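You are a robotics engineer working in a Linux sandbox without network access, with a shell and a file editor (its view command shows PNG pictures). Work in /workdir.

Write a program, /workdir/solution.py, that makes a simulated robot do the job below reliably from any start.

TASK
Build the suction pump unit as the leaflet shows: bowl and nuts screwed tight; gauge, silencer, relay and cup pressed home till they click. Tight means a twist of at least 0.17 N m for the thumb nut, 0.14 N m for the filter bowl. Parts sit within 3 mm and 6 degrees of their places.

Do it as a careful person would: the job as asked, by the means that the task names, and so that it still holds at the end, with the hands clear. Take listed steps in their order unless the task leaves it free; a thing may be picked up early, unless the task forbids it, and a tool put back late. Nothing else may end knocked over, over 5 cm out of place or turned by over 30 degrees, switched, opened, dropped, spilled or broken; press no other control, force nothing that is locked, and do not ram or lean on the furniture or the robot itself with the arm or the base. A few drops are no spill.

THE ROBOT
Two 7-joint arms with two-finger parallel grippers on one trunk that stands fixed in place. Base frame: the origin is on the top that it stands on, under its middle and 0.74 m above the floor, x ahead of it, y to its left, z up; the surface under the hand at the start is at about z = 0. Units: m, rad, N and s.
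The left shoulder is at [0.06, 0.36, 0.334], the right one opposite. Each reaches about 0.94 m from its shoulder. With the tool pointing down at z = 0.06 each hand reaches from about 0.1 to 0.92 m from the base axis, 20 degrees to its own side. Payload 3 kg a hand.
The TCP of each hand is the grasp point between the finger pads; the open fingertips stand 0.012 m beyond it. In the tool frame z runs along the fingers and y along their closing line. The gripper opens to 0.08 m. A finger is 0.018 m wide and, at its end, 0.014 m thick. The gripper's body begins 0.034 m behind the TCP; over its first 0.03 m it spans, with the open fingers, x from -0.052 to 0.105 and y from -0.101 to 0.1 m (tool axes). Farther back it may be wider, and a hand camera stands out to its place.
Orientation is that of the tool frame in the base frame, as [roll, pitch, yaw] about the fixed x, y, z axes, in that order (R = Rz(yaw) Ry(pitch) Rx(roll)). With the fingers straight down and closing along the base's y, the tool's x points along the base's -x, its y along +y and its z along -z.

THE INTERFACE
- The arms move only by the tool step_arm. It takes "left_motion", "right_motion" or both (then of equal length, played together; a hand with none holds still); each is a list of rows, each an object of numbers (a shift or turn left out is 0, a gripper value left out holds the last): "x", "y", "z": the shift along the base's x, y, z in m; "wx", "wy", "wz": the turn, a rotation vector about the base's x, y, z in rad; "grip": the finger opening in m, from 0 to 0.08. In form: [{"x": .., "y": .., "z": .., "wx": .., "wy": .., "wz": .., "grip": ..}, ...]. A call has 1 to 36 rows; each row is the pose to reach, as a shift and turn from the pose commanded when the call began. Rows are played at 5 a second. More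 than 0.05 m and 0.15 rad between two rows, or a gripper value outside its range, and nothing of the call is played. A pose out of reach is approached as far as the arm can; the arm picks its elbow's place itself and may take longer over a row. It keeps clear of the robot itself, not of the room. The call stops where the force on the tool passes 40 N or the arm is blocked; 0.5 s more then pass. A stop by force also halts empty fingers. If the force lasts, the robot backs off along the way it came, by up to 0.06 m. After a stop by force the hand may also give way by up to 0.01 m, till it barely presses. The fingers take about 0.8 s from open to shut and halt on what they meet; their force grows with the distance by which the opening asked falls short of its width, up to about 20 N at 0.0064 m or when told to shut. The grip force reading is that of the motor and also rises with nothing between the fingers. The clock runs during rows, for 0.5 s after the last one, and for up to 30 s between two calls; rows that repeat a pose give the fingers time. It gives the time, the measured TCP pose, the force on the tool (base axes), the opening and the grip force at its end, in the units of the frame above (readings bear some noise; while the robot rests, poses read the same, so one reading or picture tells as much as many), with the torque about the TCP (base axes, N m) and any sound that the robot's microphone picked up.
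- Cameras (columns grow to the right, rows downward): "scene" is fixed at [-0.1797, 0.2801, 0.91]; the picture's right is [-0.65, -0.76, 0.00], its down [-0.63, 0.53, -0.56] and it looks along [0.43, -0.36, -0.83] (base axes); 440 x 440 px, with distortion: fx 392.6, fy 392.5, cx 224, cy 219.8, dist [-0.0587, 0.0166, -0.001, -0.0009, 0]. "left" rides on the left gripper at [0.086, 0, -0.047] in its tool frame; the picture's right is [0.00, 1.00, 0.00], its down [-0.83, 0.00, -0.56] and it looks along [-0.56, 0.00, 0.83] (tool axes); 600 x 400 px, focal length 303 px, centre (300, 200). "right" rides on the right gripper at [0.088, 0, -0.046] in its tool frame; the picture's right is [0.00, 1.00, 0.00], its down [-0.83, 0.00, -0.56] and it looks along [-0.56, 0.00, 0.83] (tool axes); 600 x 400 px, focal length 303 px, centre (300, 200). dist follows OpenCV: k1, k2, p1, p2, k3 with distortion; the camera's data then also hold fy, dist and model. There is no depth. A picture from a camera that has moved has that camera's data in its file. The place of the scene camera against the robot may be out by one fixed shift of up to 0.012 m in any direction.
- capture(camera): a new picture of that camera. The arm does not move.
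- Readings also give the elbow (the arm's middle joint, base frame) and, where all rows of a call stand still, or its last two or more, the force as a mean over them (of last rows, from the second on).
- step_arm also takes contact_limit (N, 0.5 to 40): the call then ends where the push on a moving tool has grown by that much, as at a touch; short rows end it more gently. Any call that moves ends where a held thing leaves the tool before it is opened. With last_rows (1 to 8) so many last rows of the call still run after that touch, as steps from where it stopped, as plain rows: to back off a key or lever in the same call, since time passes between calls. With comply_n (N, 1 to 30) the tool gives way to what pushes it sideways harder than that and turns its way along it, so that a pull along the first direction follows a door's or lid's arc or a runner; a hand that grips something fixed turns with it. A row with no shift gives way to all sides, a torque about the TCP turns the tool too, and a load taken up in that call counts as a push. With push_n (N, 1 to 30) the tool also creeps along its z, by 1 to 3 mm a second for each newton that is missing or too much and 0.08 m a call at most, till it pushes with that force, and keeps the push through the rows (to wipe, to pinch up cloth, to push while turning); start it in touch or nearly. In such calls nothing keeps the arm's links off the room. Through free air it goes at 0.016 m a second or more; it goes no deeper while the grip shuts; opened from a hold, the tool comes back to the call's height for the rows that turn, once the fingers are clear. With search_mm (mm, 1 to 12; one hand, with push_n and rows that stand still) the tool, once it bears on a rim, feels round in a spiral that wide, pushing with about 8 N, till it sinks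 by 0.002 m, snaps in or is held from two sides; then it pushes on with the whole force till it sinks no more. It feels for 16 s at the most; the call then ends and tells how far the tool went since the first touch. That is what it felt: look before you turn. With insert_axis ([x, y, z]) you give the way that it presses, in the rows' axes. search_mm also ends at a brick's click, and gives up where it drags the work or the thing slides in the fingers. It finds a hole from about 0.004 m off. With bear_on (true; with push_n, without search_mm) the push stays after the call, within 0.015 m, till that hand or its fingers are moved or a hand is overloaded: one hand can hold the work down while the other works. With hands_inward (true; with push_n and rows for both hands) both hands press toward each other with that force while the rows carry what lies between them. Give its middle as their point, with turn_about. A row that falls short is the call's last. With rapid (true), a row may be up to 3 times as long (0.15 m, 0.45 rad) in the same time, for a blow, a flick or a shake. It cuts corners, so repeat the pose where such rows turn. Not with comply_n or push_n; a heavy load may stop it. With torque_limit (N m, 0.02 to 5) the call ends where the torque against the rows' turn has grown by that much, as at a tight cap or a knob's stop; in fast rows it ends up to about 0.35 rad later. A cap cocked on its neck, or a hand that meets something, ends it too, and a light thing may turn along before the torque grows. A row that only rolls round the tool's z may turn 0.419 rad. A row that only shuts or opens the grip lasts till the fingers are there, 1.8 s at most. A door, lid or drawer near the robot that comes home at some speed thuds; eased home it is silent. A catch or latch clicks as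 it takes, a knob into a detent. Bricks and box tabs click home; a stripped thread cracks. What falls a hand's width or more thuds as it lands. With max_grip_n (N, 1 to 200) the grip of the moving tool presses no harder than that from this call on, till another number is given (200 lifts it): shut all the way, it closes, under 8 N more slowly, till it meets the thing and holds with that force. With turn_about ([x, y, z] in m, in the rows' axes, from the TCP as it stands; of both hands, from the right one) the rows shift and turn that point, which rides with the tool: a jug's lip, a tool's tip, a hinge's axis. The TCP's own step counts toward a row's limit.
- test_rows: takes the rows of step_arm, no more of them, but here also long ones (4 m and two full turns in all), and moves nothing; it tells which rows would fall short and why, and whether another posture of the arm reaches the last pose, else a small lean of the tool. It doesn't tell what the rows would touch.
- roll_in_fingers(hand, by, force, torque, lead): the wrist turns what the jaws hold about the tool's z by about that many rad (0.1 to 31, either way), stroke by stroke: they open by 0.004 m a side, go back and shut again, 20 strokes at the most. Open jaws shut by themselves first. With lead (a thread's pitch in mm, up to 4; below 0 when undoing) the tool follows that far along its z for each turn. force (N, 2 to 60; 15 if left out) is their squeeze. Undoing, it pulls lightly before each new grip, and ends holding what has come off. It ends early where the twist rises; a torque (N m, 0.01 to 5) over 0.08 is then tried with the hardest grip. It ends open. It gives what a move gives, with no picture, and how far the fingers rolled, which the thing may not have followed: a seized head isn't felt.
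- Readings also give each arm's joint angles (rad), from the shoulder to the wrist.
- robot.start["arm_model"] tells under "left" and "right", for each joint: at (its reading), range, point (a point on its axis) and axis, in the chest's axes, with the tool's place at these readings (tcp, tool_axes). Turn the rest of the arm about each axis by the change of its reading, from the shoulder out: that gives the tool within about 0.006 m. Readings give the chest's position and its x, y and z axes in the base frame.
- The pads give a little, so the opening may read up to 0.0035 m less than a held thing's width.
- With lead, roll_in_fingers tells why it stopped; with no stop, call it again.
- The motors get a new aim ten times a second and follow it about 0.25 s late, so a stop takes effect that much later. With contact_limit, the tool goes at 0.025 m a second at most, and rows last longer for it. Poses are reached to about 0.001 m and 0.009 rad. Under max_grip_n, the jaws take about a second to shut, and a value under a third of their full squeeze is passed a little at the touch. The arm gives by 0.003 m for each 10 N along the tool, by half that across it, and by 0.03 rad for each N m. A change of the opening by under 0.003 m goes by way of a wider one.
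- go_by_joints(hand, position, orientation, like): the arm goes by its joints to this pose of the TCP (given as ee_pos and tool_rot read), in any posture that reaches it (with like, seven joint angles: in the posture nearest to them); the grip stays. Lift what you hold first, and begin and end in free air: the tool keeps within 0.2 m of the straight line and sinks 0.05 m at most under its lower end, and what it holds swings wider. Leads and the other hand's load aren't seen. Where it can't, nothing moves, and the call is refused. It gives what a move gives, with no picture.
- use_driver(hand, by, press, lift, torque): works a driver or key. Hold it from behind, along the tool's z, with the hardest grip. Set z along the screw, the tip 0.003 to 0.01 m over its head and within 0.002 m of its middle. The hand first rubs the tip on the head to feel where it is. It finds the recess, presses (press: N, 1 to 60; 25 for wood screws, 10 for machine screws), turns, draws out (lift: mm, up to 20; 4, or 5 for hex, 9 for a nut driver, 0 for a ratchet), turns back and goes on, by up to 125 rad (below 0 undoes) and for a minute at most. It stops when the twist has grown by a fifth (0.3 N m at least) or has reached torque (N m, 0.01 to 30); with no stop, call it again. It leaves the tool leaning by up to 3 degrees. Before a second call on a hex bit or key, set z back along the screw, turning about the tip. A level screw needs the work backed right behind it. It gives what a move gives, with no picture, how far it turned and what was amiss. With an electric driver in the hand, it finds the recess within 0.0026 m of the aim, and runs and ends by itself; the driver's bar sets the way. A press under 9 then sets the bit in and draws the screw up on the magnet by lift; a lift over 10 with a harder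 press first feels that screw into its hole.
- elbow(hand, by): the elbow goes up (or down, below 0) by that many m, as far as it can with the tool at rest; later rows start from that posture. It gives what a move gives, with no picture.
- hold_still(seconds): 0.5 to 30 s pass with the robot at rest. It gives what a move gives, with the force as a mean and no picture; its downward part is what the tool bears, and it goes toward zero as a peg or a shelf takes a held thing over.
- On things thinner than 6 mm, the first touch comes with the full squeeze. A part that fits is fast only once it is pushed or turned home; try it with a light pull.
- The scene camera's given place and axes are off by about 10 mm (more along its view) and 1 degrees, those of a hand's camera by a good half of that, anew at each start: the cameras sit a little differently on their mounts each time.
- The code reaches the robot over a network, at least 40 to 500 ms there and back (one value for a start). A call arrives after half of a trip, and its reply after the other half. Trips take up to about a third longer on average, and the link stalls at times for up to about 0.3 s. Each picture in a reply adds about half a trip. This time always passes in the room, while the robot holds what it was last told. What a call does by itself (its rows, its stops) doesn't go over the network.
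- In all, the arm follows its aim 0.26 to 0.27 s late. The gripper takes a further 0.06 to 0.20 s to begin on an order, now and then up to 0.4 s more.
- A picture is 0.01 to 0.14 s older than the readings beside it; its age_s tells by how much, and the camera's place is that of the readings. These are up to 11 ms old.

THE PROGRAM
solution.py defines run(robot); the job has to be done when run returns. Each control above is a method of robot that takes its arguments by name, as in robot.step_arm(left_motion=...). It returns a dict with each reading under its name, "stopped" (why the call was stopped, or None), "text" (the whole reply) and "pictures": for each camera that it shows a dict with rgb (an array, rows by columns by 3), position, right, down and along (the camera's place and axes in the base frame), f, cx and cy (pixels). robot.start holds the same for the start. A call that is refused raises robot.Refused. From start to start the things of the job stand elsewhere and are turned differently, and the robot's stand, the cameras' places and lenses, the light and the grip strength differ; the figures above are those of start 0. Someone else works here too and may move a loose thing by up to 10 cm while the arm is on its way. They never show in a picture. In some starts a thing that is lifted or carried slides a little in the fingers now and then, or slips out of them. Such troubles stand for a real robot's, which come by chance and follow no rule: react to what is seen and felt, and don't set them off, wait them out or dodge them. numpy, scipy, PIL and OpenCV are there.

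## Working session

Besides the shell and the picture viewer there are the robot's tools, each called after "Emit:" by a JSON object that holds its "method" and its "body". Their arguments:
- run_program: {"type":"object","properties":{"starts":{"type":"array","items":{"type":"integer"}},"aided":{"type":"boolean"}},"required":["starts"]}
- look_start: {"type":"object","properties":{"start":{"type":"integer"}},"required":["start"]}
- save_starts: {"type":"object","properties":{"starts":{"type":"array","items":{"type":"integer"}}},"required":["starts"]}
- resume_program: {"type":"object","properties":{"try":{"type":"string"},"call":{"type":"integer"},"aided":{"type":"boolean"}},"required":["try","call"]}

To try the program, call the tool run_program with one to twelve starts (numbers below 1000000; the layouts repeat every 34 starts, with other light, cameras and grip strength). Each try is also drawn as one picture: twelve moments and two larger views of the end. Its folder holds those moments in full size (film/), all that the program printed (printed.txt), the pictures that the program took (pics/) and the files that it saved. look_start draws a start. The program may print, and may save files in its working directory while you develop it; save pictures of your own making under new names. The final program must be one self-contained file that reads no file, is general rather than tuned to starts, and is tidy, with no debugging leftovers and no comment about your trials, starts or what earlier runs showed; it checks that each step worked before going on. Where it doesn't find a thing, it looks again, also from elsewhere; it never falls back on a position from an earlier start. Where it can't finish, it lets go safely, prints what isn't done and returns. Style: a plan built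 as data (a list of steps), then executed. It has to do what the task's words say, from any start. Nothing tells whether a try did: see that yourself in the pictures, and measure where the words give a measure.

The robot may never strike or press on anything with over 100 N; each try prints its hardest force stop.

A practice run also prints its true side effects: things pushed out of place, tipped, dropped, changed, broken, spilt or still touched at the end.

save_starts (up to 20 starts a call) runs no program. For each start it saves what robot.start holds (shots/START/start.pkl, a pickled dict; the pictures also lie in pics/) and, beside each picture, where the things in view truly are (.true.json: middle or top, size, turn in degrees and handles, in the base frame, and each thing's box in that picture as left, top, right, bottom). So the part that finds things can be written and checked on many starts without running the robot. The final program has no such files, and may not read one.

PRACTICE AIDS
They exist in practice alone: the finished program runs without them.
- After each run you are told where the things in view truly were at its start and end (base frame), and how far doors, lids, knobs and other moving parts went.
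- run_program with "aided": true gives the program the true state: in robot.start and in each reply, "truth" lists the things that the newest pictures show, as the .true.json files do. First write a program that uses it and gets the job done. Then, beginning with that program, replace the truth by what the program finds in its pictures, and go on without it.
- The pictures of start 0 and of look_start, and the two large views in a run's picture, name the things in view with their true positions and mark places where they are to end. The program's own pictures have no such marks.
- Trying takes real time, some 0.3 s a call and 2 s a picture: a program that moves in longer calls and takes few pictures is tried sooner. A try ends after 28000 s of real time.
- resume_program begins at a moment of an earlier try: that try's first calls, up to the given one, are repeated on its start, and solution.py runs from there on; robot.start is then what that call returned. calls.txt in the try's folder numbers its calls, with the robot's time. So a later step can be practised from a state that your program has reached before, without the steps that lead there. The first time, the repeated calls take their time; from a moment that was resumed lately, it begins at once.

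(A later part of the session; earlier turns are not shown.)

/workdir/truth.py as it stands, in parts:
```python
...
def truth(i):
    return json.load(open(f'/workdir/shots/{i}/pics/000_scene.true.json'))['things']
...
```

```bash
cd /workdir && cat src/a_geometry.py src/c_arms.py
```

```text
"""Builds the suction pump unit with two arms.

The hand cameras find the work by fitting shape models to the edges and colours in their pictures.
Every move is checked against a model of the room, and every step of PLAN is checked before the next.
Lengths are in metres, except in the shape tables, which are in millimetres.
"""
from dataclasses import dataclass, field
from functools import cache
from itertools import product

import cv2
import numpy as np
from scipy.spatial import cKDTree
from scipy.spatial.transform import Rotation

MM = 0.001
QUARTER = np.pi / 2
UP = np.array([0.0, 0.0, 1.0])
DOWN = np.diag([-1.0, 1.0, -1.0])
inv = np.linalg.inv


class Trouble(Exception):
    """Something that was tried did not work."""


# ---------------------------------------------------------------- poses

def norm(v):
    return np.linalg.norm(v, axis=-1)


def unit(v):
    v = np.asarray(v, float)
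    return v / np.maximum(norm(v), 1e-12)[..., None]


def turn(axis, angle):
    """Rotation about the x, y or z axis (0, 1, 2), for one angle or an array of angles."""
    angle = np.asarray(angle, float)
    i, j = (axis + 1) % 3, (axis + 2) % 3
    m = np.zeros(angle.shape + (3, 3))
    m[..., axis, axis] = 1
    m[..., i, i] = m[..., j, j] = np.cos(angle)
    m[..., j, i] = np.sin(angle)
    m[..., i, j] = -m[..., j, i]
    return m


def frame(rot=np.eye(3), pos=(0, 0, 0)):
    """Homogeneous poses from rotations and positions."""
    rot, pos = np.asarray(rot, float), np.asarray(pos, float)
    m = np.zeros(np.broadcast_shapes(rot.shape[:-2], pos.shape[:-1]) + (4, 4))
    m[..., :3, :3], m[..., :3, 3], m[..., 3, 3] = rot, pos, 1
    return m


def shift(*pos):
    return frame(pos=pos[0] if len(pos) == 1 else pos)


def spin(angle):
    return frame(turn(2, angle))


def apply(pose, points):
    """Points carried by one pose, or by each of an array of poses."""
    origin = pose[..., None, :3, 3] if pose.ndim > 2 else pose[:3, 3]
    return np.asarray(points) @ np.swapaxes(pose[..., :3, :3], -1, -2) + origin


def rotvec(rot):
    return Rotation.from_matrix(rot).as_rotvec()


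def rotmat(vec):
    return Rotation.from_rotvec(vec).as_matrix()


def angle_between(a, b):
    return np.arccos(np.clip((unit(a) * unit(b)).sum(-1), -1, 1))


def swing(a, b):
    """The shortest rotation that takes direction a to direction b."""
    axis = np.cross(a, b)
    if norm(axis) < 1e-9:
        axis = np.cross(a, [0.6, 0.8, 0.0])
    return rotmat(unit(axis) * angle_between(a, b))


def between(a, b, t):
    """Poses at the fractions t of the straight way from pose a to pose b."""
    t = np.asarray(t, float)[:, None]
    rot = rotmat(t * rotvec(b[:3, :3] @ a[:3, :3].T)) @ a[:3, :3]
    return frame(rot, a[:3, 3] + t * (b[:3, 3] - a[:3, 3]))


# ---------------------------------------------------------------- shapes

@dataclass
class Solid:
    """A convex piece between a lower and an upper ring of corners."""
    lower: np.ndarray
    upper: np.ndarray
    paint: str
    top: str = None
    smooth: bool = False


def rod(radius, z0, z1, paint, at=(0, 0), flare=None, sides=None, phase=0.0, top=None):
    """An upright cylinder, a cone that flares to another radius, or a prism with so many sides."""
    n = sides or int(np.clip(2 * round(0.8 * radius), 12, 28))
    t = phase + 2 * np.pi * np.arange(n) / n
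    ring = np.c_[np.cos(t), np.sin(t)] * (1 if sides else 1 + (np.pi / n) ** 2 / 3)
    lower = np.c_[ring * radius + at, np.full(n, z0)]
    upper = np.c_[ring * (flare or radius) + at, np.full(n, z1)]
    return Solid(lower * MM, upper * MM, paint, top, not sides)


def slab(x0, x1, y0, y1, z0, z1, paint='grey', top=None):
    ring = np.array([[x0, y0], [x1, y0], [x1, y1], [x0, y1]], float)
    return Solid(np.c_[ring, np.full(4, z0)] * MM, np.c_[ring, np.full(4, z1)] * MM, paint, top)


def block(width, depth, z0, z1, paint, at=(0, 0)):
    return slab(at[0] - width / 2, at[0] + width / 2, at[1] - depth / 2, at[1] + depth / 2, z0, z1, paint)


def mouth(radius, z, at=(0, 0), paint='hole'):
    """The opening of a hole, drawn as a thin disc on the face."""
    return rod(radius, z - 0.03, z + 0.03, paint, at)


class Shape:
    """A rigid body made of convex solids, with its edges, its faces and points on its surface."""

    def __init__(self, *solids, spacing=0.004):
        self.solids = solids
        most = max(len(s.lower) for s in solids) + 2
        self.planes = np.tile([0.0, 0.0, 0.0, -1.0], (len(solids), most, 1))
        edges, skin, normals, paints = [], [], [], []
        for k, s in enumerate(solids):
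            n = len(s.lower)
            low, high = np.roll(s.lower, -1, 0), np.roll(s.upper, -1, 0)
            sides = unit(np.cross(low - s.lower, s.upper - s.lower))
            ends = unit([np.cross(s.lower[2] - s.lower[0], s.lower[1] - s.lower[0]),
                         np.cross(s.upper[1] - s.upper[0], s.upper[2] - s.upper[0])])
            faces = np.vstack([sides, ends])
            anchors = np.vstack([s.lower, s.lower[0], s.upper[0]])
            self.planes[k, :n + 2] = np.c_[faces, -(faces * anchors).sum(1)]
            for i in range(n):
                edges += [(s.lower[i], s.upper[i], sides[i - 1], sides[i], s.smooth, k),
                          (s.lower[i], low[i], ends[0], sides[i], False, k),
                          (s.upper[i], high[i], ends[1], sides[i], False, k)]
                patches = [(s.lower[i], low[i], s.upper[i], high[i], sides[i], s.paint)]
                for ring, after, normal, paint in ((s.lower, low, ends[0], s.paint),
                                                   (s.upper, high, ends[1], s.top or s.paint)):
                    patches.append((ring[i], after[i], ring.mean(0), ring.mean(0), normal, paint))
                for *quad, normal, paint in patches:
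                    points = self._patch(*quad, spacing)
                    skin.append(points)
                    normals += [normal] * len(points)
                    paints += [paint] * len(points)
        self.tail, self.head, self.face_a, self.face_b, self.smooth, self.owner = map(np.array, zip(*edges))
        skin = np.vstack(skin)
        outer = self.distance(skin) > -1e-5
        self.skin, self.normals, self.paints = skin[outer], np.array(normals)[outer], np.array(paints)[outer]
        self.corners = np.vstack([np.vstack([s.lower, s.upper]) for s in solids])
        rims = [a + np.linspace(0, 1, int(norm(b - a) / spacing) + 2)[1:-1, None] * (b - a)
                for a, b in zip(self.tail[~self.smooth], self.head[~self.smooth])]
        self.cloud = np.vstack([self.corners, self.skin] + rims)
        self.middle = (self.corners.min(0) + self.corners.max(0)) / 2
        self.radius = norm(self.corners - self.middle).max()

    @staticmethod
    def _patch(a, b, c, d, spacing):
        rows = max(1, round(norm(c + d - a - b) / 2 / spacing))
        points = []
        for v in (np.arange(rows) + 0.5) / rows:
            left, right = a + v * (c - a), b + v * (d - b)
            count = max(1, round(norm(right - left) / spacing))
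            points.append(left + ((np.arange(count) + 0.5) / count)[:, None] * (right - left))
        return np.vstack(points)

    def distance(self, points):
        """Distance of points from the body: below zero inside, never more than the true one outside."""
        flat = self.planes.reshape(-1, 4)
        heights = points @ flat[:, :3].T + flat[:, 3]
        return heights.reshape(points.shape[:-1] + self.planes.shape[:2]).max(-1).min(-1)

    def hides(self, eye, points, slack=0.0004):
        """Whether the body lies between the eye and each point."""
        rays = (points - eye).astype(np.float32)
        length = norm(rays)
        hidden = np.zeros(len(points), bool)
        for solid, planes in zip(self.solids, self.planes.astype(np.float32)):
            corners = np.vstack([solid.lower, solid.upper])
            centre = corners.mean(0)
            near = norm(np.cross(rays, centre - eye)) < norm(corners - centre).max() * length
            near = np.flatnonzero(near & ~hidden)
            planes = planes[:len(solid.lower) + 2]
            rate = rays[near] @ planes[:, :3].T
            with np.errstate(divide='ignore', invalid='ignore'):
                cut = -(planes[:, :3] @ eye + planes[:, 3] + 2e-5) / rate
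            enter = np.where(rate < 0, cut, 0).max(1)
            leave = np.where(rate >= 0, cut, 1).min(1)
            hidden[near] = (enter < leave) & (enter < 1 - slack / length[near])
        return hidden


@dataclass(eq=False)
class Thing:
    """A shape at a pose."""
    name: str
    shape: Shape
    pose: np.ndarray = field(default_factory=frame)

    @property
    def centre(self):
        return apply(self.pose, self.shape.middle)

    @property
    def axis(self):
        return self.pose[:3, 2]

    def cloud(self):
        return apply(self.pose, self.shape.cloud)

    def distance(self, points):
        return self.shape.distance(apply(inv(self.pose), points))

    def at(self, pose):
        return Thing(self.name, self.shape, pose)


# ---------------------------------------------------------------- the arms' geometry

HANDS = ('right', 'left')
OTHER = {'left': 'right', 'right': 'left'}
BASES = {'left': np.array([0.06, 0.36, 0.0]), 'right': np.array([0.06, -0.36, 0.0])}
LINKS = [frame(turn(0, twist * QUARTER), (a, 0, 0)) @ shift(0, 0, d) for twist, a, d in (
    (0, 0, 0.334), (-1, 0, 0), (1, 0, 0.316), (1, 0.0825, 0), (-1, -0.0825, 0.384), (1, 0, 0), (1, 0.088, 0))]
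TOOL = frame(turn(2, np.pi), (0, 0, 0.207))
# Joint angle = reading * sign + offset.
JOINT_SIGNS = {'left': np.array([-1, 1, -1, -1, -1, -1, -1]), 'right': np.array([1, 1, 1, -1, 1, -1, 1])}
JOINT_OFFSETS = np.array([0, 0, 0, 0, 0, np.pi, 0])

# Balls that cover each link: link, x, y, z, radius.
BALLS = np.array([
    (0, 0, -75, 0, 57), (0, 0, -20, 0, 60), (0, 0, -15, -70, 62), (0, 0, 0, -120, 60), (0, 0, 0, -170, 60),
    (1, 0, 0, 20, 60), (1, 0, 0, 75, 57), (1, 0, -70, 20, 62), (1, 0, -120, 0, 60), (1, 0, -170, 0, 58),
    (2, 0, 0, -100, 60), (2, 20, 10, -55, 60), (2, 82, 60, 0, 55), (2, 70, 25, -10, 58),
    (3, 0, 0, 20, 57), (3, 0, 0, 60, 55), (3, -50, 40, 20, 60), (3, -82, 95, 0, 60),
    (4, 0, 0, -230, 60), (4, 0, 30, -190, 52), (4, 0, 70, -140, 37), (4, 0, 80, -100, 36), (4, 0, 85, -55, 40),
    (4, 0, 80, 0, 52), (4, 0, 35, 0, 52),
    (5, 0, 0, 5, 52), (5, 45, 10, 0, 52), (5, 88, 40, 0, 50), (5, 88, -15, 0, 48),
    (6, 0, 0, 75, 48), (6, 0, 65, 82, 27), (6, 0, -65, 88, 20)], float)
BALL_LINKS, BALL_CENTRES, BALL_RADII = BALLS[:, 0].astype(int), BALLS[:, 1:4] * MM, BALLS[:, 4] * MM
HAND_BALLS = np.array([(0, y, -64, 42) for y in (-75, -25, 25, 75)] + [
    (92, 0, -54, 26), (50, 0, -75, 22), (-35, 0, -63, 32), (0, 35, -10, 32), (0, -35, -10, 32)]) * MM
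# The hand as boxes in the tool frame: x0, x1, y0, y1, z0, z1. A finger's y counts from its pad.
PALM_BOXES = [(-23, 23, -102, 102, -100, -34), (-31, 31, -45, 45, -100, -70), (-52, -20, -19, 19, -83, -42),
              (73, 107, -15, 15, -72, -35), (20, 80, -7, 7, -95, -58)]
FINGER_BOXES = [(-9, 9, 0, 14, -10, 12), (-10.5, 10.5, 6, 20, -20, -10), (-10.5, 10.5, 10, 26, -34, -20)]
TRUNK = Thing('trunk', Shape(
    rod(20, 0, 1300, 'dark', (-8, 0), sides=8), rod(54, 0, 45, 'grey', (-8, 0), sides=12),
    rod(48, 45, 80, 'dark', (-8, 0), sides=8), slab(-125, 64, -30, 30, 72, 110, 'dark'),
    *[s for y in (-360, 360) for s in (rod(80, 0, 140, 'white', (58, y), flare=62, sides=12),
                                       slab(-96, 58, y - 96, y + 96, 0, 20), slab(-75, 58, y - 82, y + 82, 20, 95))],
    spacing=0.012))


def forward(hand, q):
    """The poses of the seven links and of the tool, for one posture or an array of postures."""
    q = np.asarray(q, float)
    pose, poses = shift(BASES[hand]), []
    for k, link in enumerate(LINKS):
        pose = pose @ link @ spin(q[..., k])
        poses.append(pose)
    return np.stack(poses + [pose @ TOOL], -3)


def inverse(hand, pose, q7):
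    """The two postures that reach a tool pose for each angle of the last joint; NaN where there is none."""
    wrist = pose @ inv(TOOL) @ spin(-q7) @ inv(LINKS[6])
    to_shoulder = BASES[hand] + LINKS[0][:3, 3] - wrist[..., :3, 3]
    offset, upper, fore = LINKS[3][0, 3], -LINKS[2][1, 3], LINKS[4][1, 3]
    a, b = np.hypot(upper, offset), np.hypot(fore, offset)
    with np.errstate(invalid='ignore'):
        q4 = (np.arccos((a * a + b * b - norm(to_shoulder) ** 2) / (2 * a * b))
              + np.arctan2(upper, offset) + np.arctan2(fore, offset) - 2 * np.pi)
        in4 = turn(2, -q4) @ [-offset, -upper, 0] - [-offset, fore, 0]
        in6 = np.einsum('...ji,...j->...i', wrist[..., :3, :3], to_shoulder)
        spread = np.arccos(in4[..., 1] / norm(in6[..., :2]))
    postures = []
    for side in (1, -1):
        q6 = (np.arctan2(in6[..., 0], in6[..., 1]) + side * spread + 1) % (2 * np.pi) - 1
        r5 = wrist[..., :3, :3] @ turn(2, -q6) @ turn(0, -QUARTER)
        in5 = np.einsum('...ji,...j->...i', r5, to_shoulder) * np.sign(in4[..., :1])
        q5 = np.arctan2(-in5[..., 1], in5[..., 0])
        r3 = r5 @ turn(2, -q5) @ turn(0, QUARTER) @ turn(2, -q4) @ turn(0, -QUARTER)
        for lean in (1, -1):
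            q1 = np.arctan2(lean * r3[..., 1, 2], lean * r3[..., 0, 2])
            q2 = lean * np.arccos(np.clip(r3[..., 2, 2], -1, 1))
            q3 = np.arctan2(lean * r3[..., 2, 1], -lean * r3[..., 2, 0])
            postures.append(np.stack([q1, q2, q3, q4, q5, q6, q7 + 0 * q1], -1))
    return np.stack(postures, -2)


def follow(hand, q, poses):
    """The postures along a row of tool poses when the joints move as little as they can."""
    q, postures = np.array(q, float), []
    for pose in poses:
        for _ in range(3):
            links = forward(hand, q)
            axes, tool = links[:7, :3, 2], links[7]
            jacobian = np.hstack([np.cross(axes, tool[:3, 3] - links[:7, :3, 3]), axes]).T
            miss = np.r_[pose[:3, 3] - tool[:3, 3], rotvec(pose[:3, :3] @ tool[:3, :3].T)]
            q = q + jacobian.T @ np.linalg.solve(jacobian @ jacobian.T + 1e-4 * np.eye(6), miss)
        postures.append(q if norm(miss[:3]) < 0.003 else q * np.nan)
    return np.array(postures)


def link_balls(links):
    carriers = links[..., BALL_LINKS, :, :]
    return np.einsum('...bij,bj->...bi', carriers[..., :3, :3], BALL_CENTRES) + carriers[..., :3, 3]


def hand_boxes(opening, fingers_only=False):
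    boxes = [] if fingers_only else list(PALM_BOXES)
    half = opening / 2 / MM
    for x0, x1, y0, y1, z0, z1 in FINGER_BOXES:
        boxes += [(x0, x1, half + y0, half + y1, z0, z1), (x0, x1, -half - y1, -half - y0, z0, z1)]
    return np.array(boxes).reshape(-1, 3, 2) * MM


def box_points(boxes, spacing):
    """Points along the edges of boxes."""
    points = []
    for box in boxes:
        ticks = [np.linspace(low, high, int((high - low) / spacing) + 2) for low, high in box]
        grid = np.stack(np.meshgrid(*ticks), -1).reshape(-1, 3)
        points.append(grid[(grid[:, :, None] == box).any(2).sum(1) >= 2])
    return np.vstack(points)


def box_distance(boxes, points):
    """Signed distance from points to the nearest of some boxes."""
    points, nearest = points.astype(np.float32), np.inf
    for box in boxes.astype(np.float32):
        x, y, z = (np.abs(points[..., k] - box[k].mean()) - (box[k, 1] - box[k, 0]) / 2 for k in range(3))
        outside = np.sqrt(np.maximum(x, 0) ** 2 + np.maximum(y, 0) ** 2 + np.maximum(z, 0) ** 2)
        nearest = np.minimum(nearest, outside + np.minimum(np.maximum(np.maximum(x, y), z), 0))
    return nearest


class Space:
    """What one arm has to keep clear of: furniture, the things on the table, the other arm and itself."""

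    def __init__(self, hand, limits, furniture, things, other_q):
        self.hand, self.limits, self.furniture = hand, limits, furniture + [TRUNK]
        self.points = np.vstack([t.cloud() for t in things] + [np.full((1, 3), 9.0)])
        self.tree = cKDTree(self.points)
        self.balls, self.radii = np.full((1, 3), 9.0), np.zeros(1)
        if other_q is not None:
            links = forward(OTHER[hand], other_q)
            self.balls = np.vstack([link_balls(links), apply(links[7], HAND_BALLS[:, :3])])
            self.radii = np.r_[BALL_RADII, HAND_BALLS[:, 3]]

    def hand_gap(self, poses, opening, load=None, reach=0.04, table=True):
        """The room round the hand, and round a load given as points in the tool frame, at each tool pose."""
        boxes = hand_boxes(opening)
        if load is not None:
            boxes = np.vstack([boxes, np.stack([load.min(0), load.max(0)], -1)[None]])
        probes = apply(poses, box_points(boxes, 0.03))
        gap = np.minimum(reach, probes[..., 2].min(1) if table else np.full(len(poses), reach))
        for thing in self.furniture:
            gap = np.minimum(gap, thing.distance(probes).min(1))
        back = inv(poses)
        gap = np.minimum(gap, (box_distance(boxes, apply(back, self.balls)) - self.radii).min(1))
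        low, high = probes.min(1) - reach, probes.max(1) + reach
        for k in np.flatnonzero((low[:, 2] < 0.3) & (gap > -0.002)):
            near = self.points[((self.points > low[k]) & (self.points < high[k])).all(1)]
            if len(near):
                gap[k] = min(gap[k], box_distance(boxes, apply(back[k], near)).min())
        return gap

    def arm_gap(self, q):
        """The room round the arm's links in each posture."""
        links = forward(self.hand, q)
        balls = link_balls(links)
        free, far, near = BALL_LINKS >= 2, BALL_LINKS >= 5, BALL_LINKS <= 1
        gaps = [balls[:, free, 2] - BALL_RADII[free],
                self.tree.query(balls[:, far], distance_upper_bound=0.12)[0] - BALL_RADII[far],
                TRUNK.distance(balls[:, free]) - BALL_RADII[free]]
        gaps += [thing.distance(balls) - BALL_RADII for thing in self.furniture[:-1]]
        gaps.append((norm(balls[:, :, None] - self.balls) - self.radii).min(2) - BALL_RADII)
        gaps.append((norm(balls[:, far, None] - balls[:, None, near]) - BALL_RADII[near]).min(2) - BALL_RADII[far])
        inner = BALL_LINKS <= 3
        gaps.append(box_distance(hand_boxes(0.08), apply(inv(links[:, 7]), balls[:, inner])) - BALL_RADII[inner])
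        return np.hstack(gaps).min(1)

    def joint_room(self, q):
        return np.nan_to_num(np.minimum(q - self.limits[0], self.limits[1] - q), nan=-1).min(-1)

    def strain(self, q):
        """How awkward each posture is: twisted, near a joint's end or near a straight wrist."""
        room = np.minimum(q - self.limits[0], self.limits[1] - q)
        tight = np.maximum(0, 1 - room / [0.4, 0.3, 0.4, 0.2, 0.4, 0.4, 0.4])
        twist = q ** 2 @ [0.03, 0, 0.3, 0, 0.15, 0, 0.01]
        return twist + 2 * (tight ** 2).sum(-1) + 4 * np.maximum(0, q[..., 3] + 0.9) ** 2

    def postures(self, pose, margin=0.012):
        """Postures that reach a pose with the links in the clear, the best first, and their costs."""
        q7 = np.arange(self.limits[0, 6] + 0.05, self.limits[1, 6] - 0.05, 0.06)
        q = inverse(self.hand, pose, q7).reshape(-1, 7)
        q = q[self.joint_room(q) > 0.04]
        q = q[np.argsort(self.strain(q))[:40]]
        if not len(q):
            return q, np.zeros(0)
        gap = self.arm_gap(q)
        cost = self.strain(q) + 2 * np.maximum(0, 1 - gap / 0.05) ** 2
        order = [k for k in np.argsort(cost) if gap[k] > margin]
        return q[order], cost[order]

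    def route(self, start, goal, opening, load=None):
        """Postures to pass on the way from start to goal, the goal included; None where there is no way."""
        def slack(q):
            hand = self.hand_gap(forward(self.hand, q)[:, 7], opening, load)
            return np.minimum(hand - 0.03, self.arm_gap(q) - 0.02)

        ends = np.array([start, goal])
        allowed = np.minimum(slack(ends), 0) - 0.002

        def clear(a, b):
            q = np.linspace(a, b, int(np.abs(b - a).max() / 0.05) + 2)
            away = np.abs(q[:, None] - ends).max(2)
            need = np.minimum((allowed + 0.02 * np.maximum(away - 0.3, 0)).min(1), 0)
            return all((slack(q[k::4]) >= need[k::4]).all() for k in (2, 0, 1, 3) if len(q) > k)

        if clear(start, goal):
            return [goal]
        random = np.random.default_rng(0)
        trees = [[[start]], [[goal]]]
        lifted = [follow(self.hand, q, shift(np.outer([0.04, 0.08, 0.12], UP)) @ forward(self.hand, q)[7])[-1]
                  for q in ends]
        for attempt in range(120):
            side = attempt % 2
            tree = trees[side]
            if attempt < 2:
                path, via = tree[0], lifted[side]
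            else:
                path = tree[random.integers(len(tree))]
                via = path[-1] + random.uniform(0, 0.7) * (ends[1 - side] - path[-1]) + random.normal(0, 0.3, 7)
                via[1] -= 0.15
            if self.joint_room(via) < 0.08 or slack(via[None])[0] < 0 or not clear(path[-1], via):
                continue
            tree.append(path + [via])
            for far in sorted(trees[1 - side], key=lambda p: len(p) + norm(p[-1] - via))[:3]:
                if clear(via, far[-1]):
                    way = tree[-1] + far[::-1]
                    return (way[::-1] if side else way)[1:]
        return None
```

```bash
cd /workdir && cat src/d1_edges.py src/e_body.py src/x_survey0.py dev.py viz.py truth.py
```

```text
# ---------------------------------------------------------------- pictures and edges

MOUNT = frame(np.array([[0, 1, 0], [-0.8266, 0, -0.563], [-0.563, 0, 0.8266]]).T, (0.087, 0, -0.0465))


def sample(image, uv):
    """Bilinear samples of an image at points of any array shape."""
    flat = (uv.reshape(-1, 2) - 0.5).astype(np.float32)
    padded = np.vstack([flat, np.zeros((-len(flat) % 512 or 512, 2), np.float32)]).reshape(-1, 512, 2)
    values = cv2.remap(image, padded, None, cv2.INTER_LINEAR, borderMode=cv2.BORDER_REPLICATE)
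    return values.reshape((-1,) + image.shape[2:])[:len(flat)].reshape(uv.shape[:-1] + image.shape[2:])


class View:
    """One picture of a hand camera. The camera's true place is its given one times its correction."""

    def __init__(self, picture, hand, corrections, opening=0.08):
        self.hand, self.corrections, self.opening = hand, corrections, opening
        self.rgb = np.asarray(picture['rgb'], np.uint8)
        axes = np.array([picture['right'], picture['down'], picture['along']], float).T
        self.given = frame(Rotation.from_matrix(axes).as_matrix(), picture['position'])
        self.focal, self.centre = picture['f'], np.array([picture['cx'], picture['cy']])
        self.size = np.array(self.rgb.shape[1::-1])
        self.image = cv2.GaussianBlur(self.rgb.astype(np.float32), (0, 0), 0.6)

    @property
    def pose(self):
        return self.given @ self.corrections[self.hand]

    @property
    def eye(self):
        return self.pose[:3, 3]

    def project(self, points):
        local = (points - self.eye) @ self.pose[:3, :3]
        return local[..., :2] / np.maximum(local[..., 2:], 1e-4) * self.focal + self.centre

    def rays(self, uv):
        flat = (np.asarray(uv, float) - self.centre) / self.focal
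        return unit(np.concatenate([flat, np.ones(flat.shape[:-1] + (1,))], -1)) @ self.pose[:3, :3].T

    def on_level(self, uv, z):
        rays = self.rays(uv)
        return self.eye + rays * ((z - self.eye[2]) / np.minimum(rays[..., 2:], -1e-3))

    def shows(self, points, occluders=(), border=3):
        """Whether each point is in the picture and hidden neither by the fingers nor by the occluders."""
        uv = self.project(points)
        seen = ((uv > border) & (uv < self.size - border)).all(-1)
        fingers = Thing('fingers', finger_shape(round(self.opening, 3)), self.given @ inv(MOUNT))
        for thing in (fingers, *occluders):
            index = np.flatnonzero(seen)
            back = inv(thing.pose)
            seen[index] = ~thing.shape.hides(apply(back, self.eye), apply(back, points[index]))
        return seen


@cache
def finger_shape(opening):
    boxes = hand_boxes(opening, fingers_only=True) / MM + [-1.5, 1.5]
    return Shape(*[slab(*box.ravel()) for box in boxes], spacing=1)


def outline(view, thing, occluders=(), pitch=3.0):
    """Points on the edges of a thing that the view shows, with the edges' directions, in the thing's frame."""
    shape = thing.shape
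    eye = apply(inv(thing.pose), view.eye)
    sight = unit(eye - shape.tail)
    a, b = (shape.face_a * sight).sum(1) > 0, (shape.face_b * sight).sum(1) > 0
    index = np.flatnonzero(np.where(shape.smooth, a != b, a | b))
    tail, head = shape.tail[index], shape.head[index]
    length = norm(view.project(apply(thing.pose, head)) - view.project(apply(thing.pose, tail)))
    ends = np.cumsum(np.minimum(length, 400))
    marks = np.arange(pitch / 2, ends[-1], pitch)
    which = np.searchsorted(ends, marks)
    t = (ends[which] - marks) / np.minimum(length[which], 400)
    points = tail[which] + t[:, None] * (head - tail)[which]
    seen = view.shows(apply(thing.pose, points), (thing, *occluders))
    return points[seen], unit(head - tail)[which][seen], index[which][seen]


def across(view, points, directions):
    """Pixel places of edge points, the edges' normals there, and the normal shift in pixels per metre of motion."""
    rot = view.pose[:3, :3]
    local, along = (points - view.eye) @ rot, directions @ rot
    flat = local[..., :2] / local[..., 2:]
    tangent = unit(along[..., :2] - flat * along[..., 2:])
    normal = np.stack([-tangent[..., 1], tangent[..., 0]], -1)
    slope = np.concatenate([normal, -(normal * flat).sum(-1, keepdims=True)], -1) * view.focal / local[..., 2:]
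    return flat * view.focal + view.centre, normal, slope @ rot.T


def contrast(a, b):
    """How clearly two colours differ, from 0 to 1."""
    step = norm(a - b) / (12 + np.minimum(norm(a), norm(b)) * 0.06)
    return step ** 2 / (1 + step ** 2)


def find_edges(view, uv, normal, reach):
    """For each point the offset along its normal to the likeliest edge, and that edge's weight."""
    count = int(2 * reach) + 3
    offsets = np.arange(-count, count + 1) * 0.5
    line = sample(view.image, uv[:, None] + offsets[:, None] * normal[:, None])
    rise, offsets = norm(line[:, 2:] - line[:, :-2]), offsets[2:-2]
    before, peak, after = rise[:, :-2], rise[:, 1:-1], rise[:, 2:]
    weight = contrast(line[:, 4:], line[:, :-4]) * ((peak >= before) & (peak > after))
    best = (weight * (1 + 0.15 * np.log1p(peak)) * np.exp(-(offsets / reach) ** 2)).argmax(1)
    pick = np.arange(len(uv)), best
    nudge = (before[pick] - after[pick]) / np.minimum(before[pick] - 2 * peak[pick] + after[pick], -1e-6) / 4
    return offsets[best] + np.clip(nudge, -0.25, 0.25), weight[pick]


def edge_equations(view, thing, model, reach):
    """Edge points, their pixel slopes, the misses in pixels and robust weights for one thing in one view."""
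    points = apply(thing.pose, model[0])
    uv, normal, slope = across(view, points, model[1] @ thing.pose[:3, :3].T)
    miss, weight = find_edges(view, uv, normal, reach)
    return points, slope, miss, weight / (1 + (miss / (0.4 * reach)) ** 2)


def nudged(pose, twist, pivot):
    """A pose shifted by twist[:3] and turned by twist[3:] about a pivot."""
    return frame(rotmat(twist[3:]), pivot + twist[:3]) @ shift(-pivot) @ pose


# ---------------------------------------------------------------- the robot

class Body:
    """The robot's controls and its latest readings."""

    def __init__(self, robot):
        self.robot, self.reading = robot, robot.start
        self.limits = {h: np.sort(np.array(robot.start['arm_model'][h]['range']).T * JOINT_SIGNS[h] + JOINT_OFFSETS, 0)
                       for h in HANDS}

    def call(self, control, **arguments):
        try:
            reply = getattr(self.robot, control)(**arguments)
        except self.robot.Refused as refusal:
            raise Trouble(f'{control} was refused: {refusal}') from None
        if 'clock' in reply:
            self.reading = reply
        return reply

    def joints(self, hand):
        return np.array(self.reading[hand + '_joint angles']) * JOINT_SIGNS[hand] + JOINT_OFFSETS

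    def pose(self, hand):
        rot = Rotation.from_euler('xyz', self.reading[hand + '_tool_rot']).as_matrix()
        return frame(rot, self.reading[hand + '_ee_pos'])

    def opening(self, hand):
        return self.reading[hand + '_opening']

    def force(self, hand):
        return np.array(self.reading[hand + '_force'])

    def swing_to(self, hand, q):
        """Goes by the joints, in pieces short enough for the robot to take the way as planned."""
        start = self.joints(hand)
        for pieces in range(1, 7):
            stops = np.linspace(start, q, 8 * pieces + 1)
            track = forward(hand, stops)[:, 7, :3, 3]
            legs = [track[8 * k:8 * k + 9] for k in range(pieces)]
            if all(norm(leg - np.linspace(leg[0], leg[-1], 9)).max() < 0.12
                   and leg[:, 2].min() > leg[[0, -1], 2].min() - 0.03 for leg in legs):
                break
        for stop in stops[8::8]:
            pose = forward(hand, stop)[7]
            reply = self.call('go_by_joints', hand=hand, position=pose[:3, 3].tolist(),
                              orientation=Rotation.from_matrix(pose[:3, :3]).as_euler('xyz').tolist(),
                              like=((stop - JOINT_OFFSETS) * JOINT_SIGNS[hand]).tolist())
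            if reply['stopped']:
                raise Trouble(reply['stopped'])


import pickle,time
MOUNT=frame(np.array([[0,1,0],[-0.8266,0,-0.563],[-0.563,0,0.8266]]).T,(0.087,0,-0.0465))
def aim(target,dist,heading,tilt):
    R=turn(2,heading)@turn(1,0.598-tilt)@DOWN
    c=np.array(target)-R@MOUNT[:3,2]*dist
    return frame(R,c-R@MOUNT[:3,3])
def run(robot):
    b=Body(robot)
    T={};ALL={}
    def note(r):
        for t in r.get('truth') or []: T[t['name']]=t;ALL[t['name'],tuple(t['centre'])]=t
    note(robot.start)
    wy=T['clamp plate']['centre'][1]-0.66
    wedge=Solid(np.array([[.47,-1.2,0],[.9,-1.2,0],[.9,.15,0],[.47,.15,0]]),np.array([[.66,-1.2,.32],[.9,-1.2,.32],[.9,.15,.32],[.66,.15,.32]]),'white')
    furn=[Thing('wall',Shape(slab(-1000,1000,-2000,wy*1000,0,1500),slab(740,1000,-2000,2000,0,1500),wedge,slab(100,1000,-2000,2000,0,95),spacing=1))]
    furn=[Thing('wall',Shape(*furn[0].shape.solids[:3],slab(180,1000,-2000,2000,0,90),spacing=1))]
    def space(h): return Space(h,b.limits[h],furn,[],b.joints(OTHER[h]))
    def goto(h,poses):
        s=space(h);best=[]
        poses=np.array(poses)
        for k,(P,g) in enumerate(zip(poses,s.hand_gap(poses,0.08))):
            if g<0.03: continue
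            q,c=s.postures(P,0.025)
            if len(q):
                c=c+0.3*np.abs(q-b.joints(h)).max(1)+0.05*k
                best.append((c.min(),q[c.argmin()]))
        for c,q in sorted(best,key=lambda e:e[0])[:3]:
            way=s.route(b.joints(h),q,0.08)
            if way is None: print('no route');continue
            try:
                for v in way: b.swing_to(h,v)
            except Trouble as e: print(e,np.round(q,2),s.arm_gap(q[None]));continue
            return True
        print('cannot',h,poses[0][:3,3].round(2));return False
    shots=[]
    def snap(h,tag):
        r=robot.capture(camera=h);note(r)
        shots.append(dict(tag=tag,cam=h,pic=r['pictures'][h],truth=r.get('truth'),state={k:v for k,v in b.reading.items() if k not in('pictures','truth')}))
    def look(h,tag,*a):
        if goto(h,a[0]): snap(h,tag)
    t0=time.time()
    look('left','survey',[aim((.37,.2,0),.36,0,t) for t in (0,.15)])
    look('right','wall',[aim((.33,-.6,0),.45,-QUARTER,t) for t in (.7,.85)])
    look('left','survey',[aim((.14,.15,0),.33,hd,t) for hd in (0,-.5,-1,-QUARTER) for t in (0,-.2,-.4)])
    c=np.array(T['pump chassis']['centre']);c[2]=.02
    for hd in (0,-1.6):
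        look('left','chassis',[aim(c,.27,hd+d,t) for d in(0,-.3,-.6) for t in (.45,.7,.95)])
    goto('left',[frame(DOWN,(.35,.35,.3))])
    look('right','survey',[aim((.13,-.14,0),.33,hd,t) for hd in (0,.5,1,QUARTER) for t in (0,-.2,-.4)])
    y=-.08
    while y>wy+.08:
        look('right','survey',[aim((.37,y,0),.36,hd,t) for hd in (0,-.5,-QUARTER) for t in (0,.2,.4)])
        y-=.27
    look('right','survey',[aim((.15,max(wy+.1,-.65),0),.35,hd,t) for hd in (0,-.6,-1.2,-2,-2.6,-2.9,3.14,2.8) for t in (0,-.3,.3,.6,.8)])
    for hd in (-1.5,0.3):
        look('right','chassis',[aim(c,.22,hd+d,t) for d in(0,.4,-.4) for t in (.5,.25,0,.7)])
    snap('scene','scene')
    for t in list(ALL.values()):
        if t['size'][0]<.13 and 'plug' not in t['name'] and t['centre'][1]<-.05:
            look('right','close '+t['name'],[aim(t['centre'],d,hd,.6) for d in (.2,.24) for hd in (0,-.7,.7,-1.5,1.5,2.3,-2.3,3.14)])
    goto('right',[frame(DOWN,(.35,-.35,.3))])
    for t in list(ALL.values()):
        if t['size'][0]<.13 and 'plug' not in t['name'] and t['centre'][1]>=-.05:
            look('left','close '+t['name'],[aim(t['centre'],d,hd,.6) for d in (.2,.24) for hd in (0,-.7,.7,-1.5,1.5,2.3,-2.3,3.14)])
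    pickle.dump(dict(shots=shots,start=robot.start),open('data.pkl','wb'))
    print('real %.0f cpu %.0f'%(time.time()-t0,time.process_time()),t0%10000)
import numpy as np,cv2,glob,json,os,pickle,sys,time
np.set_printoptions(precision=3,suppress=True,linewidth=200)
for f in sorted(glob.glob('/workdir/src/[a-w]*_*.py')): exec(compile(open(f).read(),f,'exec'))
from viz import runpics,load,grid
import truth as TR
def draw(view,things,S=2,occ=True,crop=None,gain=1.3,col=(0,255,0),flip=True):
    im=cv2.resize(cv2.convertScaleAbs(view.rgb[...,::-1],alpha=gain),None,fx=S,fy=S,interpolation=cv2.INTER_CUBIC)
    for t in things:
        p=outline(view,t,[o for o in things if o is not t] if occ else (),pitch=4/S)[0]
        for u,v in np.floor(view.project(apply(t.pose,p))*S).astype(int): im[v,u]=col
    if crop is not None:
        u,v=np.clip((view.project(crop[0])*S).astype(int),0,view.size*S);r=int(crop[1])
        im=cv2.copyMakeBorder(im,r,r,r,r,0)[v:v+2*r,u:u+2*r]
    return im[::-1,::-1].copy() if flip else im
def dimfit(build,par,items,reaches,free,pose_dofs=6,cam=True,verbose=True,prior=2.0,viewnoise=False):
    """items: list of (pose holder Thing, [views], pose dof mask). par: dict of mm values. Bundle with numeric shape jacobians."""
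    keys=list(free);p0=dict(par)
    cams=[]
    for t,vs,_ in items:
        for v in vs:
            if not any(c[0] is v.corrections and c[1]==v.hand for c in cams): cams.append((v.corrections,v.hand))
    for reach in reaches:
        sh=Shape(*build(par),spacing=1);dsh=[]
        for k in keys:
            s=Shape(*build({**par,k:par[k]+0.01}),spacing=1)
            if len(s.tail)!=len(sh.tail): s=Shape(*build({**par,k:par[k]-0.01}),spacing=1);dsh.append(((sh.tail-s.tail)/.01,(sh.head-s.head)/.01))
            else: dsh.append(((s.tail-sh.tail)/.01,(s.head-sh.head)/.01))
        N=len(keys)+6*len(items)+6*len(cams);H=np.zeros((N,N));g=np.zeros(N);E=[]
        for i,(t,vs,mask) in enumerate(items):
            t.shape=sh
            for v in vs:
                m=outline(v,t,pitch=2)
                if len(m[0])<10: continue
                X,sl,miss,w=edge_equations(v,t,m,reach)
                J=np.zeros((len(X),N));f=(norm(m[0]-sh.tail[m[2]])/norm(sh.head-sh.tail)[m[2]])[:,None]
                for j,(a,b) in enumerate(dsh): J[:,j]=(((a[m[2]]*(1-f)+b[m[2]]*f)@t.pose[:3,:3].T)*sl).sum(1)
                o=len(keys)+6*i;J[:,o:o+6]=np.c_[sl,np.cross(X-t.centre,sl)]*mask
                if cam:
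                    o=len(keys)+6*len(items)+6*[c[0] is v.corrections and c[1]==v.hand for c in cams].index(True);R=v.pose[:3,:3]
                    J[:,o:o+6]=-np.c_[sl@R,np.cross(X-v.eye,sl)@R]
                H+=J.T@(J*w[:,None]);g+=J.T@(w*miss);E.append(np.sqrt((w*miss**2).sum()/w.sum()))
        d=np.r_[np.full(len(keys),1/prior**2),np.tile([1e3]*3+[1]*3,len(items)),np.tile([1e4]*3+[1e4]*3,len(cams))]
        x=np.linalg.solve(H+np.diag(d),g)
        for j,k in enumerate(keys): par[k]+=x[j]
        for i,(t,_,_) in enumerate(items): t.pose=nudged(t.pose,x[len(keys)+6*i:][:6],t.centre)
        for i,(c,h) in enumerate(cams):
            y=x[len(keys)+6*len(items)+6*i:][:6];c[h]=c[h]@frame(rotmat(y[3:]),y[:3])
    if verbose: print('rms',np.round(np.mean(E),2),{k:round(float(par[k]),2) for k in keys})
    return par
import numpy as np,cv2
def proj(p,X):
    X=np.atleast_2d(X)-p['position']
    z=X@p['along'];x=X@p['right']/z;y=X@p['down']/z
    if 'dist' in p:
        k1,k2,p1,p2,_=p['dist'];r=x*x+y*y;g=1+k1*r+k2*r*r
        x,y=x*g+2*p1*x*y+p2*(r+2*x*x),y*g+p1*(r+2*y*y)+2*p2*x*y
    return np.c_[x*p['f']+p['cx'],y*p.get('fy',p['f'])+p['cy']]
def ray(p,uv):
    uv=np.atleast_2d(np.array(uv,float))
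    x=(uv[:,0]-p['cx'])/p['f'];y=(uv[:,1]-p['cy'])/p.get('fy',p['f'])
    if 'dist' in p:
        u=cv2.undistortPoints(np.c_[x,y][:,None],np.eye(3),np.array(p['dist'],float))[:,0];x,y=u.T
    d=x[:,None]*p['right']+y[:,None]*p['down']+p['along']
    return d/np.linalg.norm(d,axis=1)[:,None]
def onplane(p,uv,z=0):
    d=ray(p,uv);return p['position']+d*((z-p['position'][2])/d[:,2])[:,None]
def ortho(p,x0,x1,y0,y1,z=0,res=0.001):
    xs=np.arange(x1,x0,-res);ys=np.arange(y1,y0,-res)
    X,Y=np.meshgrid(xs,ys,indexing='ij')
    P=np.c_[X.ravel(),Y.ravel(),np.full(X.size,z)]
    uv=proj(p,P).astype(np.float32);uv[(P-p['position'])@p['along']<0.01]=-10
    uv=uv.reshape(*X.shape,2)
    return cv2.remap(p['rgb'][...,::-1].copy(),uv[...,0],uv[...,1],cv2.INTER_CUBIC)
def circ(c,r,n=40):
    t=np.linspace(0,2*np.pi,n);return np.array(c)+r*np.c_[np.cos(t),np.sin(t),0*t]
def boxl(lo,hi):
    c=[np.array([x,y,z]) for x in (lo[0],hi[0]) for y in (lo[1],hi[1]) for z in (lo[2],hi[2])]
    return [np.array([c[i],c[j]]) for i in range(8) for j in range(i) if bin(i^j).count('1')==1]
def overlay(p,lines,S=3,col=(0,255,0)):
    im=cv2.resize(p['rgb'][...,::-1],None,fx=S,fy=S,interpolation=cv2.INTER_CUBIC)
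    for l in lines:
        cv2.polylines(im,[np.round((proj(p,l)*S-.5)*16).astype(np.int32)],False,col,1,cv2.LINE_AA,4)
    return im
def grid(ims,n):
    h=max(i.shape[0] for i in ims);w=max(i.shape[1] for i in ims)
    ims=[cv2.copyMakeBorder(i,0,h-i.shape[0],0,w-i.shape[1],0) for i in ims]
    ims+=[ims[0]*0]*(-len(ims)%n)
    return np.vstack([np.hstack(ims[k:k+n]) for k in range(0,len(ims),n)])
import pickle,glob
def load(f): return pickle.load(open(f,'rb'))
def bgr(p,gain=1.0): return cv2.convertScaleAbs(p['rgb'][...,::-1],alpha=gain)
import json,os
def runpics(d,cams=('left','right')):
    out=[]
    for f in sorted(glob.glob(f'/workdir/runs/{d}/pics/*.png')):
        n=os.path.basename(f)[:-4];cam=n.split('_')[1]
        if cam not in cams: continue
        p={k:(np.array(v) if isinstance(v,list) else v) for k,v in json.load(open(f[:-4]+'.json')).items()}
        p['rgb']=cv2.imread(f)[...,::-1].copy();p['cam']=cam;p['n']=int(n.split('_')[0]);out.append(p)
    return out
import json,pickle,numpy as np
def truth(i):
    return json.load(open(f'/workdir/shots/{i}/pics/000_scene.true.json'))['things']
def start(i):
    return pickle.load(open(f'/workdir/shots/{i}/start.pkl','rb'))
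```

View /workdir/start0/pics/000_scene.png

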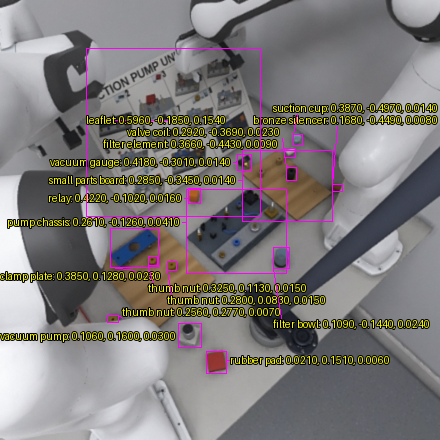

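```bash
cd /workdir && cat t1.py; ls runs/006_start0 runs/005_start0; python3 -c "
from truth import *
for t in truth(0): print(t)
"; cat src/exp0.py
```

```text
from dev import *
from scipy.optimize import least_squares
C={'left':frame(),'right':frame()}
V=[View(load(f'runs/005_start0/ch_{i:02d}.pkl')['pic'],'right',C) for i in (0,1,2,3,4,9,10)]
O=[dict(bl=(229,205),br=(646,181),fr=(675,445),fl=(231,475),mbl=(222,374),mbr=(672,345),mfr=(682,431),mfl=(223,462),g=(360,410),s=(540,233),sl=(215,234),sr=(440,219),v=(691,403),f=(505,405),b=(242,417)),
dict(bl=(1120,238),br=(1534,213),fr=(1653,478),fl=(1046,526),mbl=(1071,378),mfr=(1656,440),mfl=(1040,487),g=(1235,408),s=(1442,236),sl=(1106,204),sr=(1338,192),v=(1649,319),f=(1418,381),b=(1082,408)),
dict(bl=(551,772),fl=(316,781),mbl=(402,759),mfl=(326,760),g=(355,839),s=(563,1021),sl=(514,712),sr=(553,862),v=(285,1135),f=(336,950),b=(357,754)),
dict(br=(1217,771),fr=(1449,770),mbr=(1366,754),g=(1458,1002),s=(1253,831),sr=(1231,872),sl=(1200,1182),v=(1421,686),f=(1431,843),b=(1498,1157))]
K=['mbl','mbr','mfr','mfl','g','s','sl','sr','v','f','b']
def un(x):
    C['right']=frame(rotmat(x[3:6]),x[:3]);T=frame(turn(2,x[8]),(x[6],x[7],0))
    P={k:x[10+3*i:13+3*i] for i,k in enumerate(K)}
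    P.update(bl=(-.12,.075,x[9]),br=(.12,.075,x[9]),fr=(.12,-.075,x[9]),fl=(-.12,-.075,x[9]));return T,P
def res(x):
    T,P=un(x);r=[]
    for v,o in zip(V,O):
        for k,(a,b) in o.items(): r+=list(v.project(apply(T,np.array(P[k])))-[600-(a%900+.5)/1.5,400-(b%600+.5)/1.5])
    return np.array(r)
x=np.r_[np.zeros(6),.261,-.126,-1.5,.008,np.tile([0,0,.03],len(K))]
s=least_squares(res,x,loss='soft_l1');T,P=un(s.x)
print(s.x[:10],np.degrees(s.x[8]),res(s.x).std());print({k:(np.array(v)*1e3).round(1).tolist() for k,v in P.items()})
pickle.dump((C,T),open('c0.pkl','wb'))
runs/005_start0:
calls.txt
ch_00.pkl
ch_00.png
ch_01.pkl
ch_01.png
ch_02.pkl
ch_02.png
ch_03.pkl
ch_03.png
ch_04.pkl
ch_04.png
ch_05.pkl
ch_05.png
ch_06.pkl
ch_06.png
ch_07.pkl
ch_07.png
ch_08.pkl
ch_08.png
ch_09.pkl
ch_09.png
ch_10.pkl
ch_10.png
ch_11.pkl
ch_11.png
film
film.png
p_bronze_silencer.pkl
p_bronze_silencer.png
p_clamp_plate.pkl
p_clamp_plate.png
p_filter_bowl.pkl
p_filter_bowl.png
p_filter_element.pkl
p_filter_element.png
p_relay.pkl
p_relay.png
p_rubber_pad.pkl
p_rubber_pad.png
p_suction_cup.pkl
p_suction_cup.png
p_thumb_nut.pkl
p_thumb_nut.png
p_vacuum_gauge.pkl
p_vacuum_gauge.png
p_vacuum_pump.pkl
p_vacuum_pump.png
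p_valve_coil.pkl
p_valve_coil.png
pics
printed.txt
scene.pkl
scene.png
solution.py

runs/006_start0:
calls.txt
film
film.png
hand0.pkl
hand1.pkl
hand2.pkl
hand3.pkl
hand4.pkl
hand5.pkl
hand6.pkl
hand7.pkl
own3.pkl
own4.pkl
p_clamp_plate0.pkl
p_clamp_plate1.pkl
p_clamp_plate2.pkl
p_filter_bowl0.pkl
p_filter_bowl1.pkl
p_filter_element0.pkl
p_filter_element1.pkl
p_relay0.pkl
p_relay1.pkl
p_suction_cup0.pkl
p_suction_cup1.pkl
p_thumb_nut0.pkl
p_thumb_nut1.pkl
p_vacuum_gauge0.pkl
p_vacuum_gauge1.pkl
p_vacuum_gauge2.pkl
p_vacuum_pump0.pkl
p_valve_coil0.pkl
p_valve_coil1.pkl
pics
printed.txt
solution.py
{'name': 'pump chassis', 'centre': [0.261, -0.126, 0.041], 'size': [0.24, 0.15, 0.082], 'yaw': -86.0, 'tilt': 0, 'foot_top_z': [0.0, 0.082], 'box': [186, 189, 286, 273]}
{'name': 'rubber pad', 'centre': [0.021, 0.151, 0.006], 'size': [0.04, 0.04, 0.012], 'yaw': 150.0, 'tilt': 0, 'foot_top_z': [0.0, 0.012], 'box': [206, 351, 226, 373]}
{'name': 'vacuum pump', 'centre': [0.106, 0.16, 0.03], 'size': [0.04, 0.04, 0.06], 'yaw': -146.0, 'tilt': 0, 'foot_top_z': [0.0, 0.06], 'box': [178, 323, 201, 347]}
{'name': 'clamp plate', 'centre': [0.385, 0.128, 0.023], 'size': [0.124, 0.046, 0.005], 'yaw': -88.0, 'tilt': 0, 'foot_top_z': [0.02, 0.025], 'box': [110, 228, 158, 267]}
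{'name': 'filter element', 'centre': [0.366, -0.443, 0.009], 'size': [0.019, 0.019, 0.03], 'yaw': -2.0, 'tilt': 90, 'foot_top_z': [-0.004, 0.021], 'box': [284, 148, 295, 157]}
{'name': 'valve coil', 'centre': [0.292, -0.369, 0.023], 'size': [0.028, 0.028, 0.03], 'yaw': 57.0, 'tilt': 0, 'foot_top_z': [0.008, 0.038], 'box': [286, 167, 296, 180]}
{'name': 'thumb nut', 'centre': [0.325, 0.113, 0.015], 'size': [0.024, 0.024, 0.013], 'yaw': -98.0, 'tilt': 0, 'foot_top_z': [0.008, 0.021], 'box': [148, 256, 157, 265]}
{'name': 'thumb nut', 'centre': [0.28, 0.083, 0.015], 'size': [0.024, 0.024, 0.013], 'yaw': 155.0, 'tilt': 0, 'foot_top_z': [0.008, 0.021], 'box': [167, 261, 176, 270]}
{'name': 'thumb nut', 'centre': [0.256, 0.277, 0.007], 'size': [0.024, 0.024, 0.013], 'yaw': -77.0, 'tilt': 0, 'foot_top_z': [0.0, 0.013], 'box': [107, 315, 118, 322]}
{'name': 'filter bowl', 'centre': [0.109, -0.144, 0.024], 'size': [0.036, 0.035, 0.048], 'yaw': -139.0, 'tilt': 0, 'foot_top_z': [0.0, 0.048], 'box': [273, 247, 289, 268]}
{'name': 'vacuum gauge', 'centre': [0.418, -0.301, 0.014], 'size': [0.042, 0.042, 0.041], 'yaw': -41.0, 'tilt': 54, 'foot_top_z': [-0.021, 0.049], 'box': [237, 154, 251, 170]}
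{'name': 'bronze silencer', 'centre': [0.168, -0.449, 0.008], 'size': [0.016, 0.016, 0.044], 'yaw': 123.0, 'tilt': 90, 'foot_top_z': [-0.003, 0.019], 'box': [332, 184, 342, 191]}
{'name': 'relay', 'centre': [0.422, -0.102, 0.016], 'size': [0.026, 0.026, 0.032], 'yaw': 37.0, 'tilt': 0, 'foot_top_z': [0.0, 0.032], 'box': [188, 188, 200, 203]}
{'name': 'suction cup', 'centre': [0.387, -0.497, 0.014], 'size': [0.026, 0.025, 0.028], 'yaw': -135.0, 'tilt': 0, 'foot_top_z': [0.0, 0.028], 'box': [293, 134, 302, 145]}
{'name': 'leaflet', 'centre': [0.596, -0.185, 0.154], 'size': [0.5, 0.218, 0.309], 'yaw': -88.0, 'tilt': 0, 'foot_top_z': [0.0, 0.309], 'box': [86, 48, 260, 216]}
{'name': 'small parts board', 'centre': [0.285, -0.345, 0.014], 'size': [0.15, 0.23, 0.028], 'yaw': -90.0, 'tilt': 0, 'foot_top_z': [0.0, 0.028], 'box': [242, 150, 332, 221]}
import time
CAM=np.array([0.087,0,-0.0465]); ALONG=np.array([-0.563,0,0.8266])
def view_pose(target,dist,yaw,tilt):
    R=turn(2,yaw)@turn(1,-(tilt-0.598))@DOWN
    c=np.array(target)-R@ALONG*dist
    return frame(R,c-R@CAM)
class B:
    def __init__(s,robot):
        s.r=robot; s.last=robot.start
        s.lim={h:np.sort(np.array(robot.start['arm_model'][h]['range']).T*SIGNS[h]+OFFSETS,0) for h in SIGNS}
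    def q(s,h): return np.array(s.last[h+'_joint angles'])*SIGNS[h]+OFFSETS
    def pose(s,h):
        return frame(Rotation.from_euler('xyz',s.last[h+'_tool_rot']).as_matrix(),s.last[h+'_ee_pos'])
    def call(s,name,**k):
        r=getattr(s.r,name)(**k)
        if 'left_ee_pos' in r: s.last=r
        return r
    def ik(s,h,T):
        q7=np.linspace(*s.lim[h][:,6],200)
        Q=inverse(h,np.broadcast_to(T,(200,4,4)),q7).reshape(-1,7)
        Q=Q[((Q>s.lim[h][0]+.03)&(Q<s.lim[h][1]-.03)).all(1)]
        if not len(Q): return None
        F=forward(h,Q)
        cost=(Q[:,2]**2+0.3*Q[:,4]**2+0.1*Q[:,0]**2+0.02*Q[:,6]**2)+100*np.maximum(0,-0.42-F[:,3,1,3])
        return Q[cost.argmin()]
    def go(s,h,T):
        q=s.ik(h,T)
        if q is None: print('no ik',T[:3,3]); return False
        t=time.time();c=s.last['clock'];q0=s.q(h)
        try: r=s.call('go_by_joints',hand=h,position=T[:3,3].tolist(),orientation=Rotation.from_matrix(T[:3,:3]).as_euler('xyz').tolist(),like=((q-OFFSETS)*SIGNS[h]).tolist())
        except s.r.Refused as e: print('refused',e); return False
        print('go',h,'dq %.2f'%abs(q-q0).max(),'err',np.round(s.q(h)-q,2),np.round((s.pose(h)-T)[:3,3]*1e3,1),'%.1f s real %.1f'%(r['clock']-c,time.time()-t),r['stopped'])
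        return True
    def move(s,h,T,grip=None,step=0.04,rstep=0.13,extra=0,**k):
        T0=s.pose(h)
        d=T[:3,3]-T0[:3,3]; w=rotvec(T[:3,:3]@T0[:3,:3].T)
        n=max(1,int(np.ceil(max(np.linalg.norm(d)/step,np.linalg.norm(w)/rstep))))
        rows=[]
        for i in list(range(1,n+1))+[n]*extra:
            t=i/n
            row=dict(zip(['x','y','z','wx','wy','wz'],map(float,np.r_[d*t,w*t])))
            if grip is not None: row['grip']=grip
            rows.append(row)
        r=s.call('step_arm',**{h+'_motion':rows},**k)
        if r['stopped']: print('STOP',r['stopped'])
        return r
    def up(s,h,z):
        T=s.pose(h).copy()
        if T[2,3]<z: T[2,3]=z; s.move(h,T)
    def snap(s,cam,name):
        r=s.r.capture(camera=cam)
        pic=r['pictures'][cam]
        pickle.dump(dict(pic=pic,state={k:v for k,v in s.last.items() if k!='pictures'},truth=r.get('truth')),open(name+'.pkl','wb'))
        return r
```

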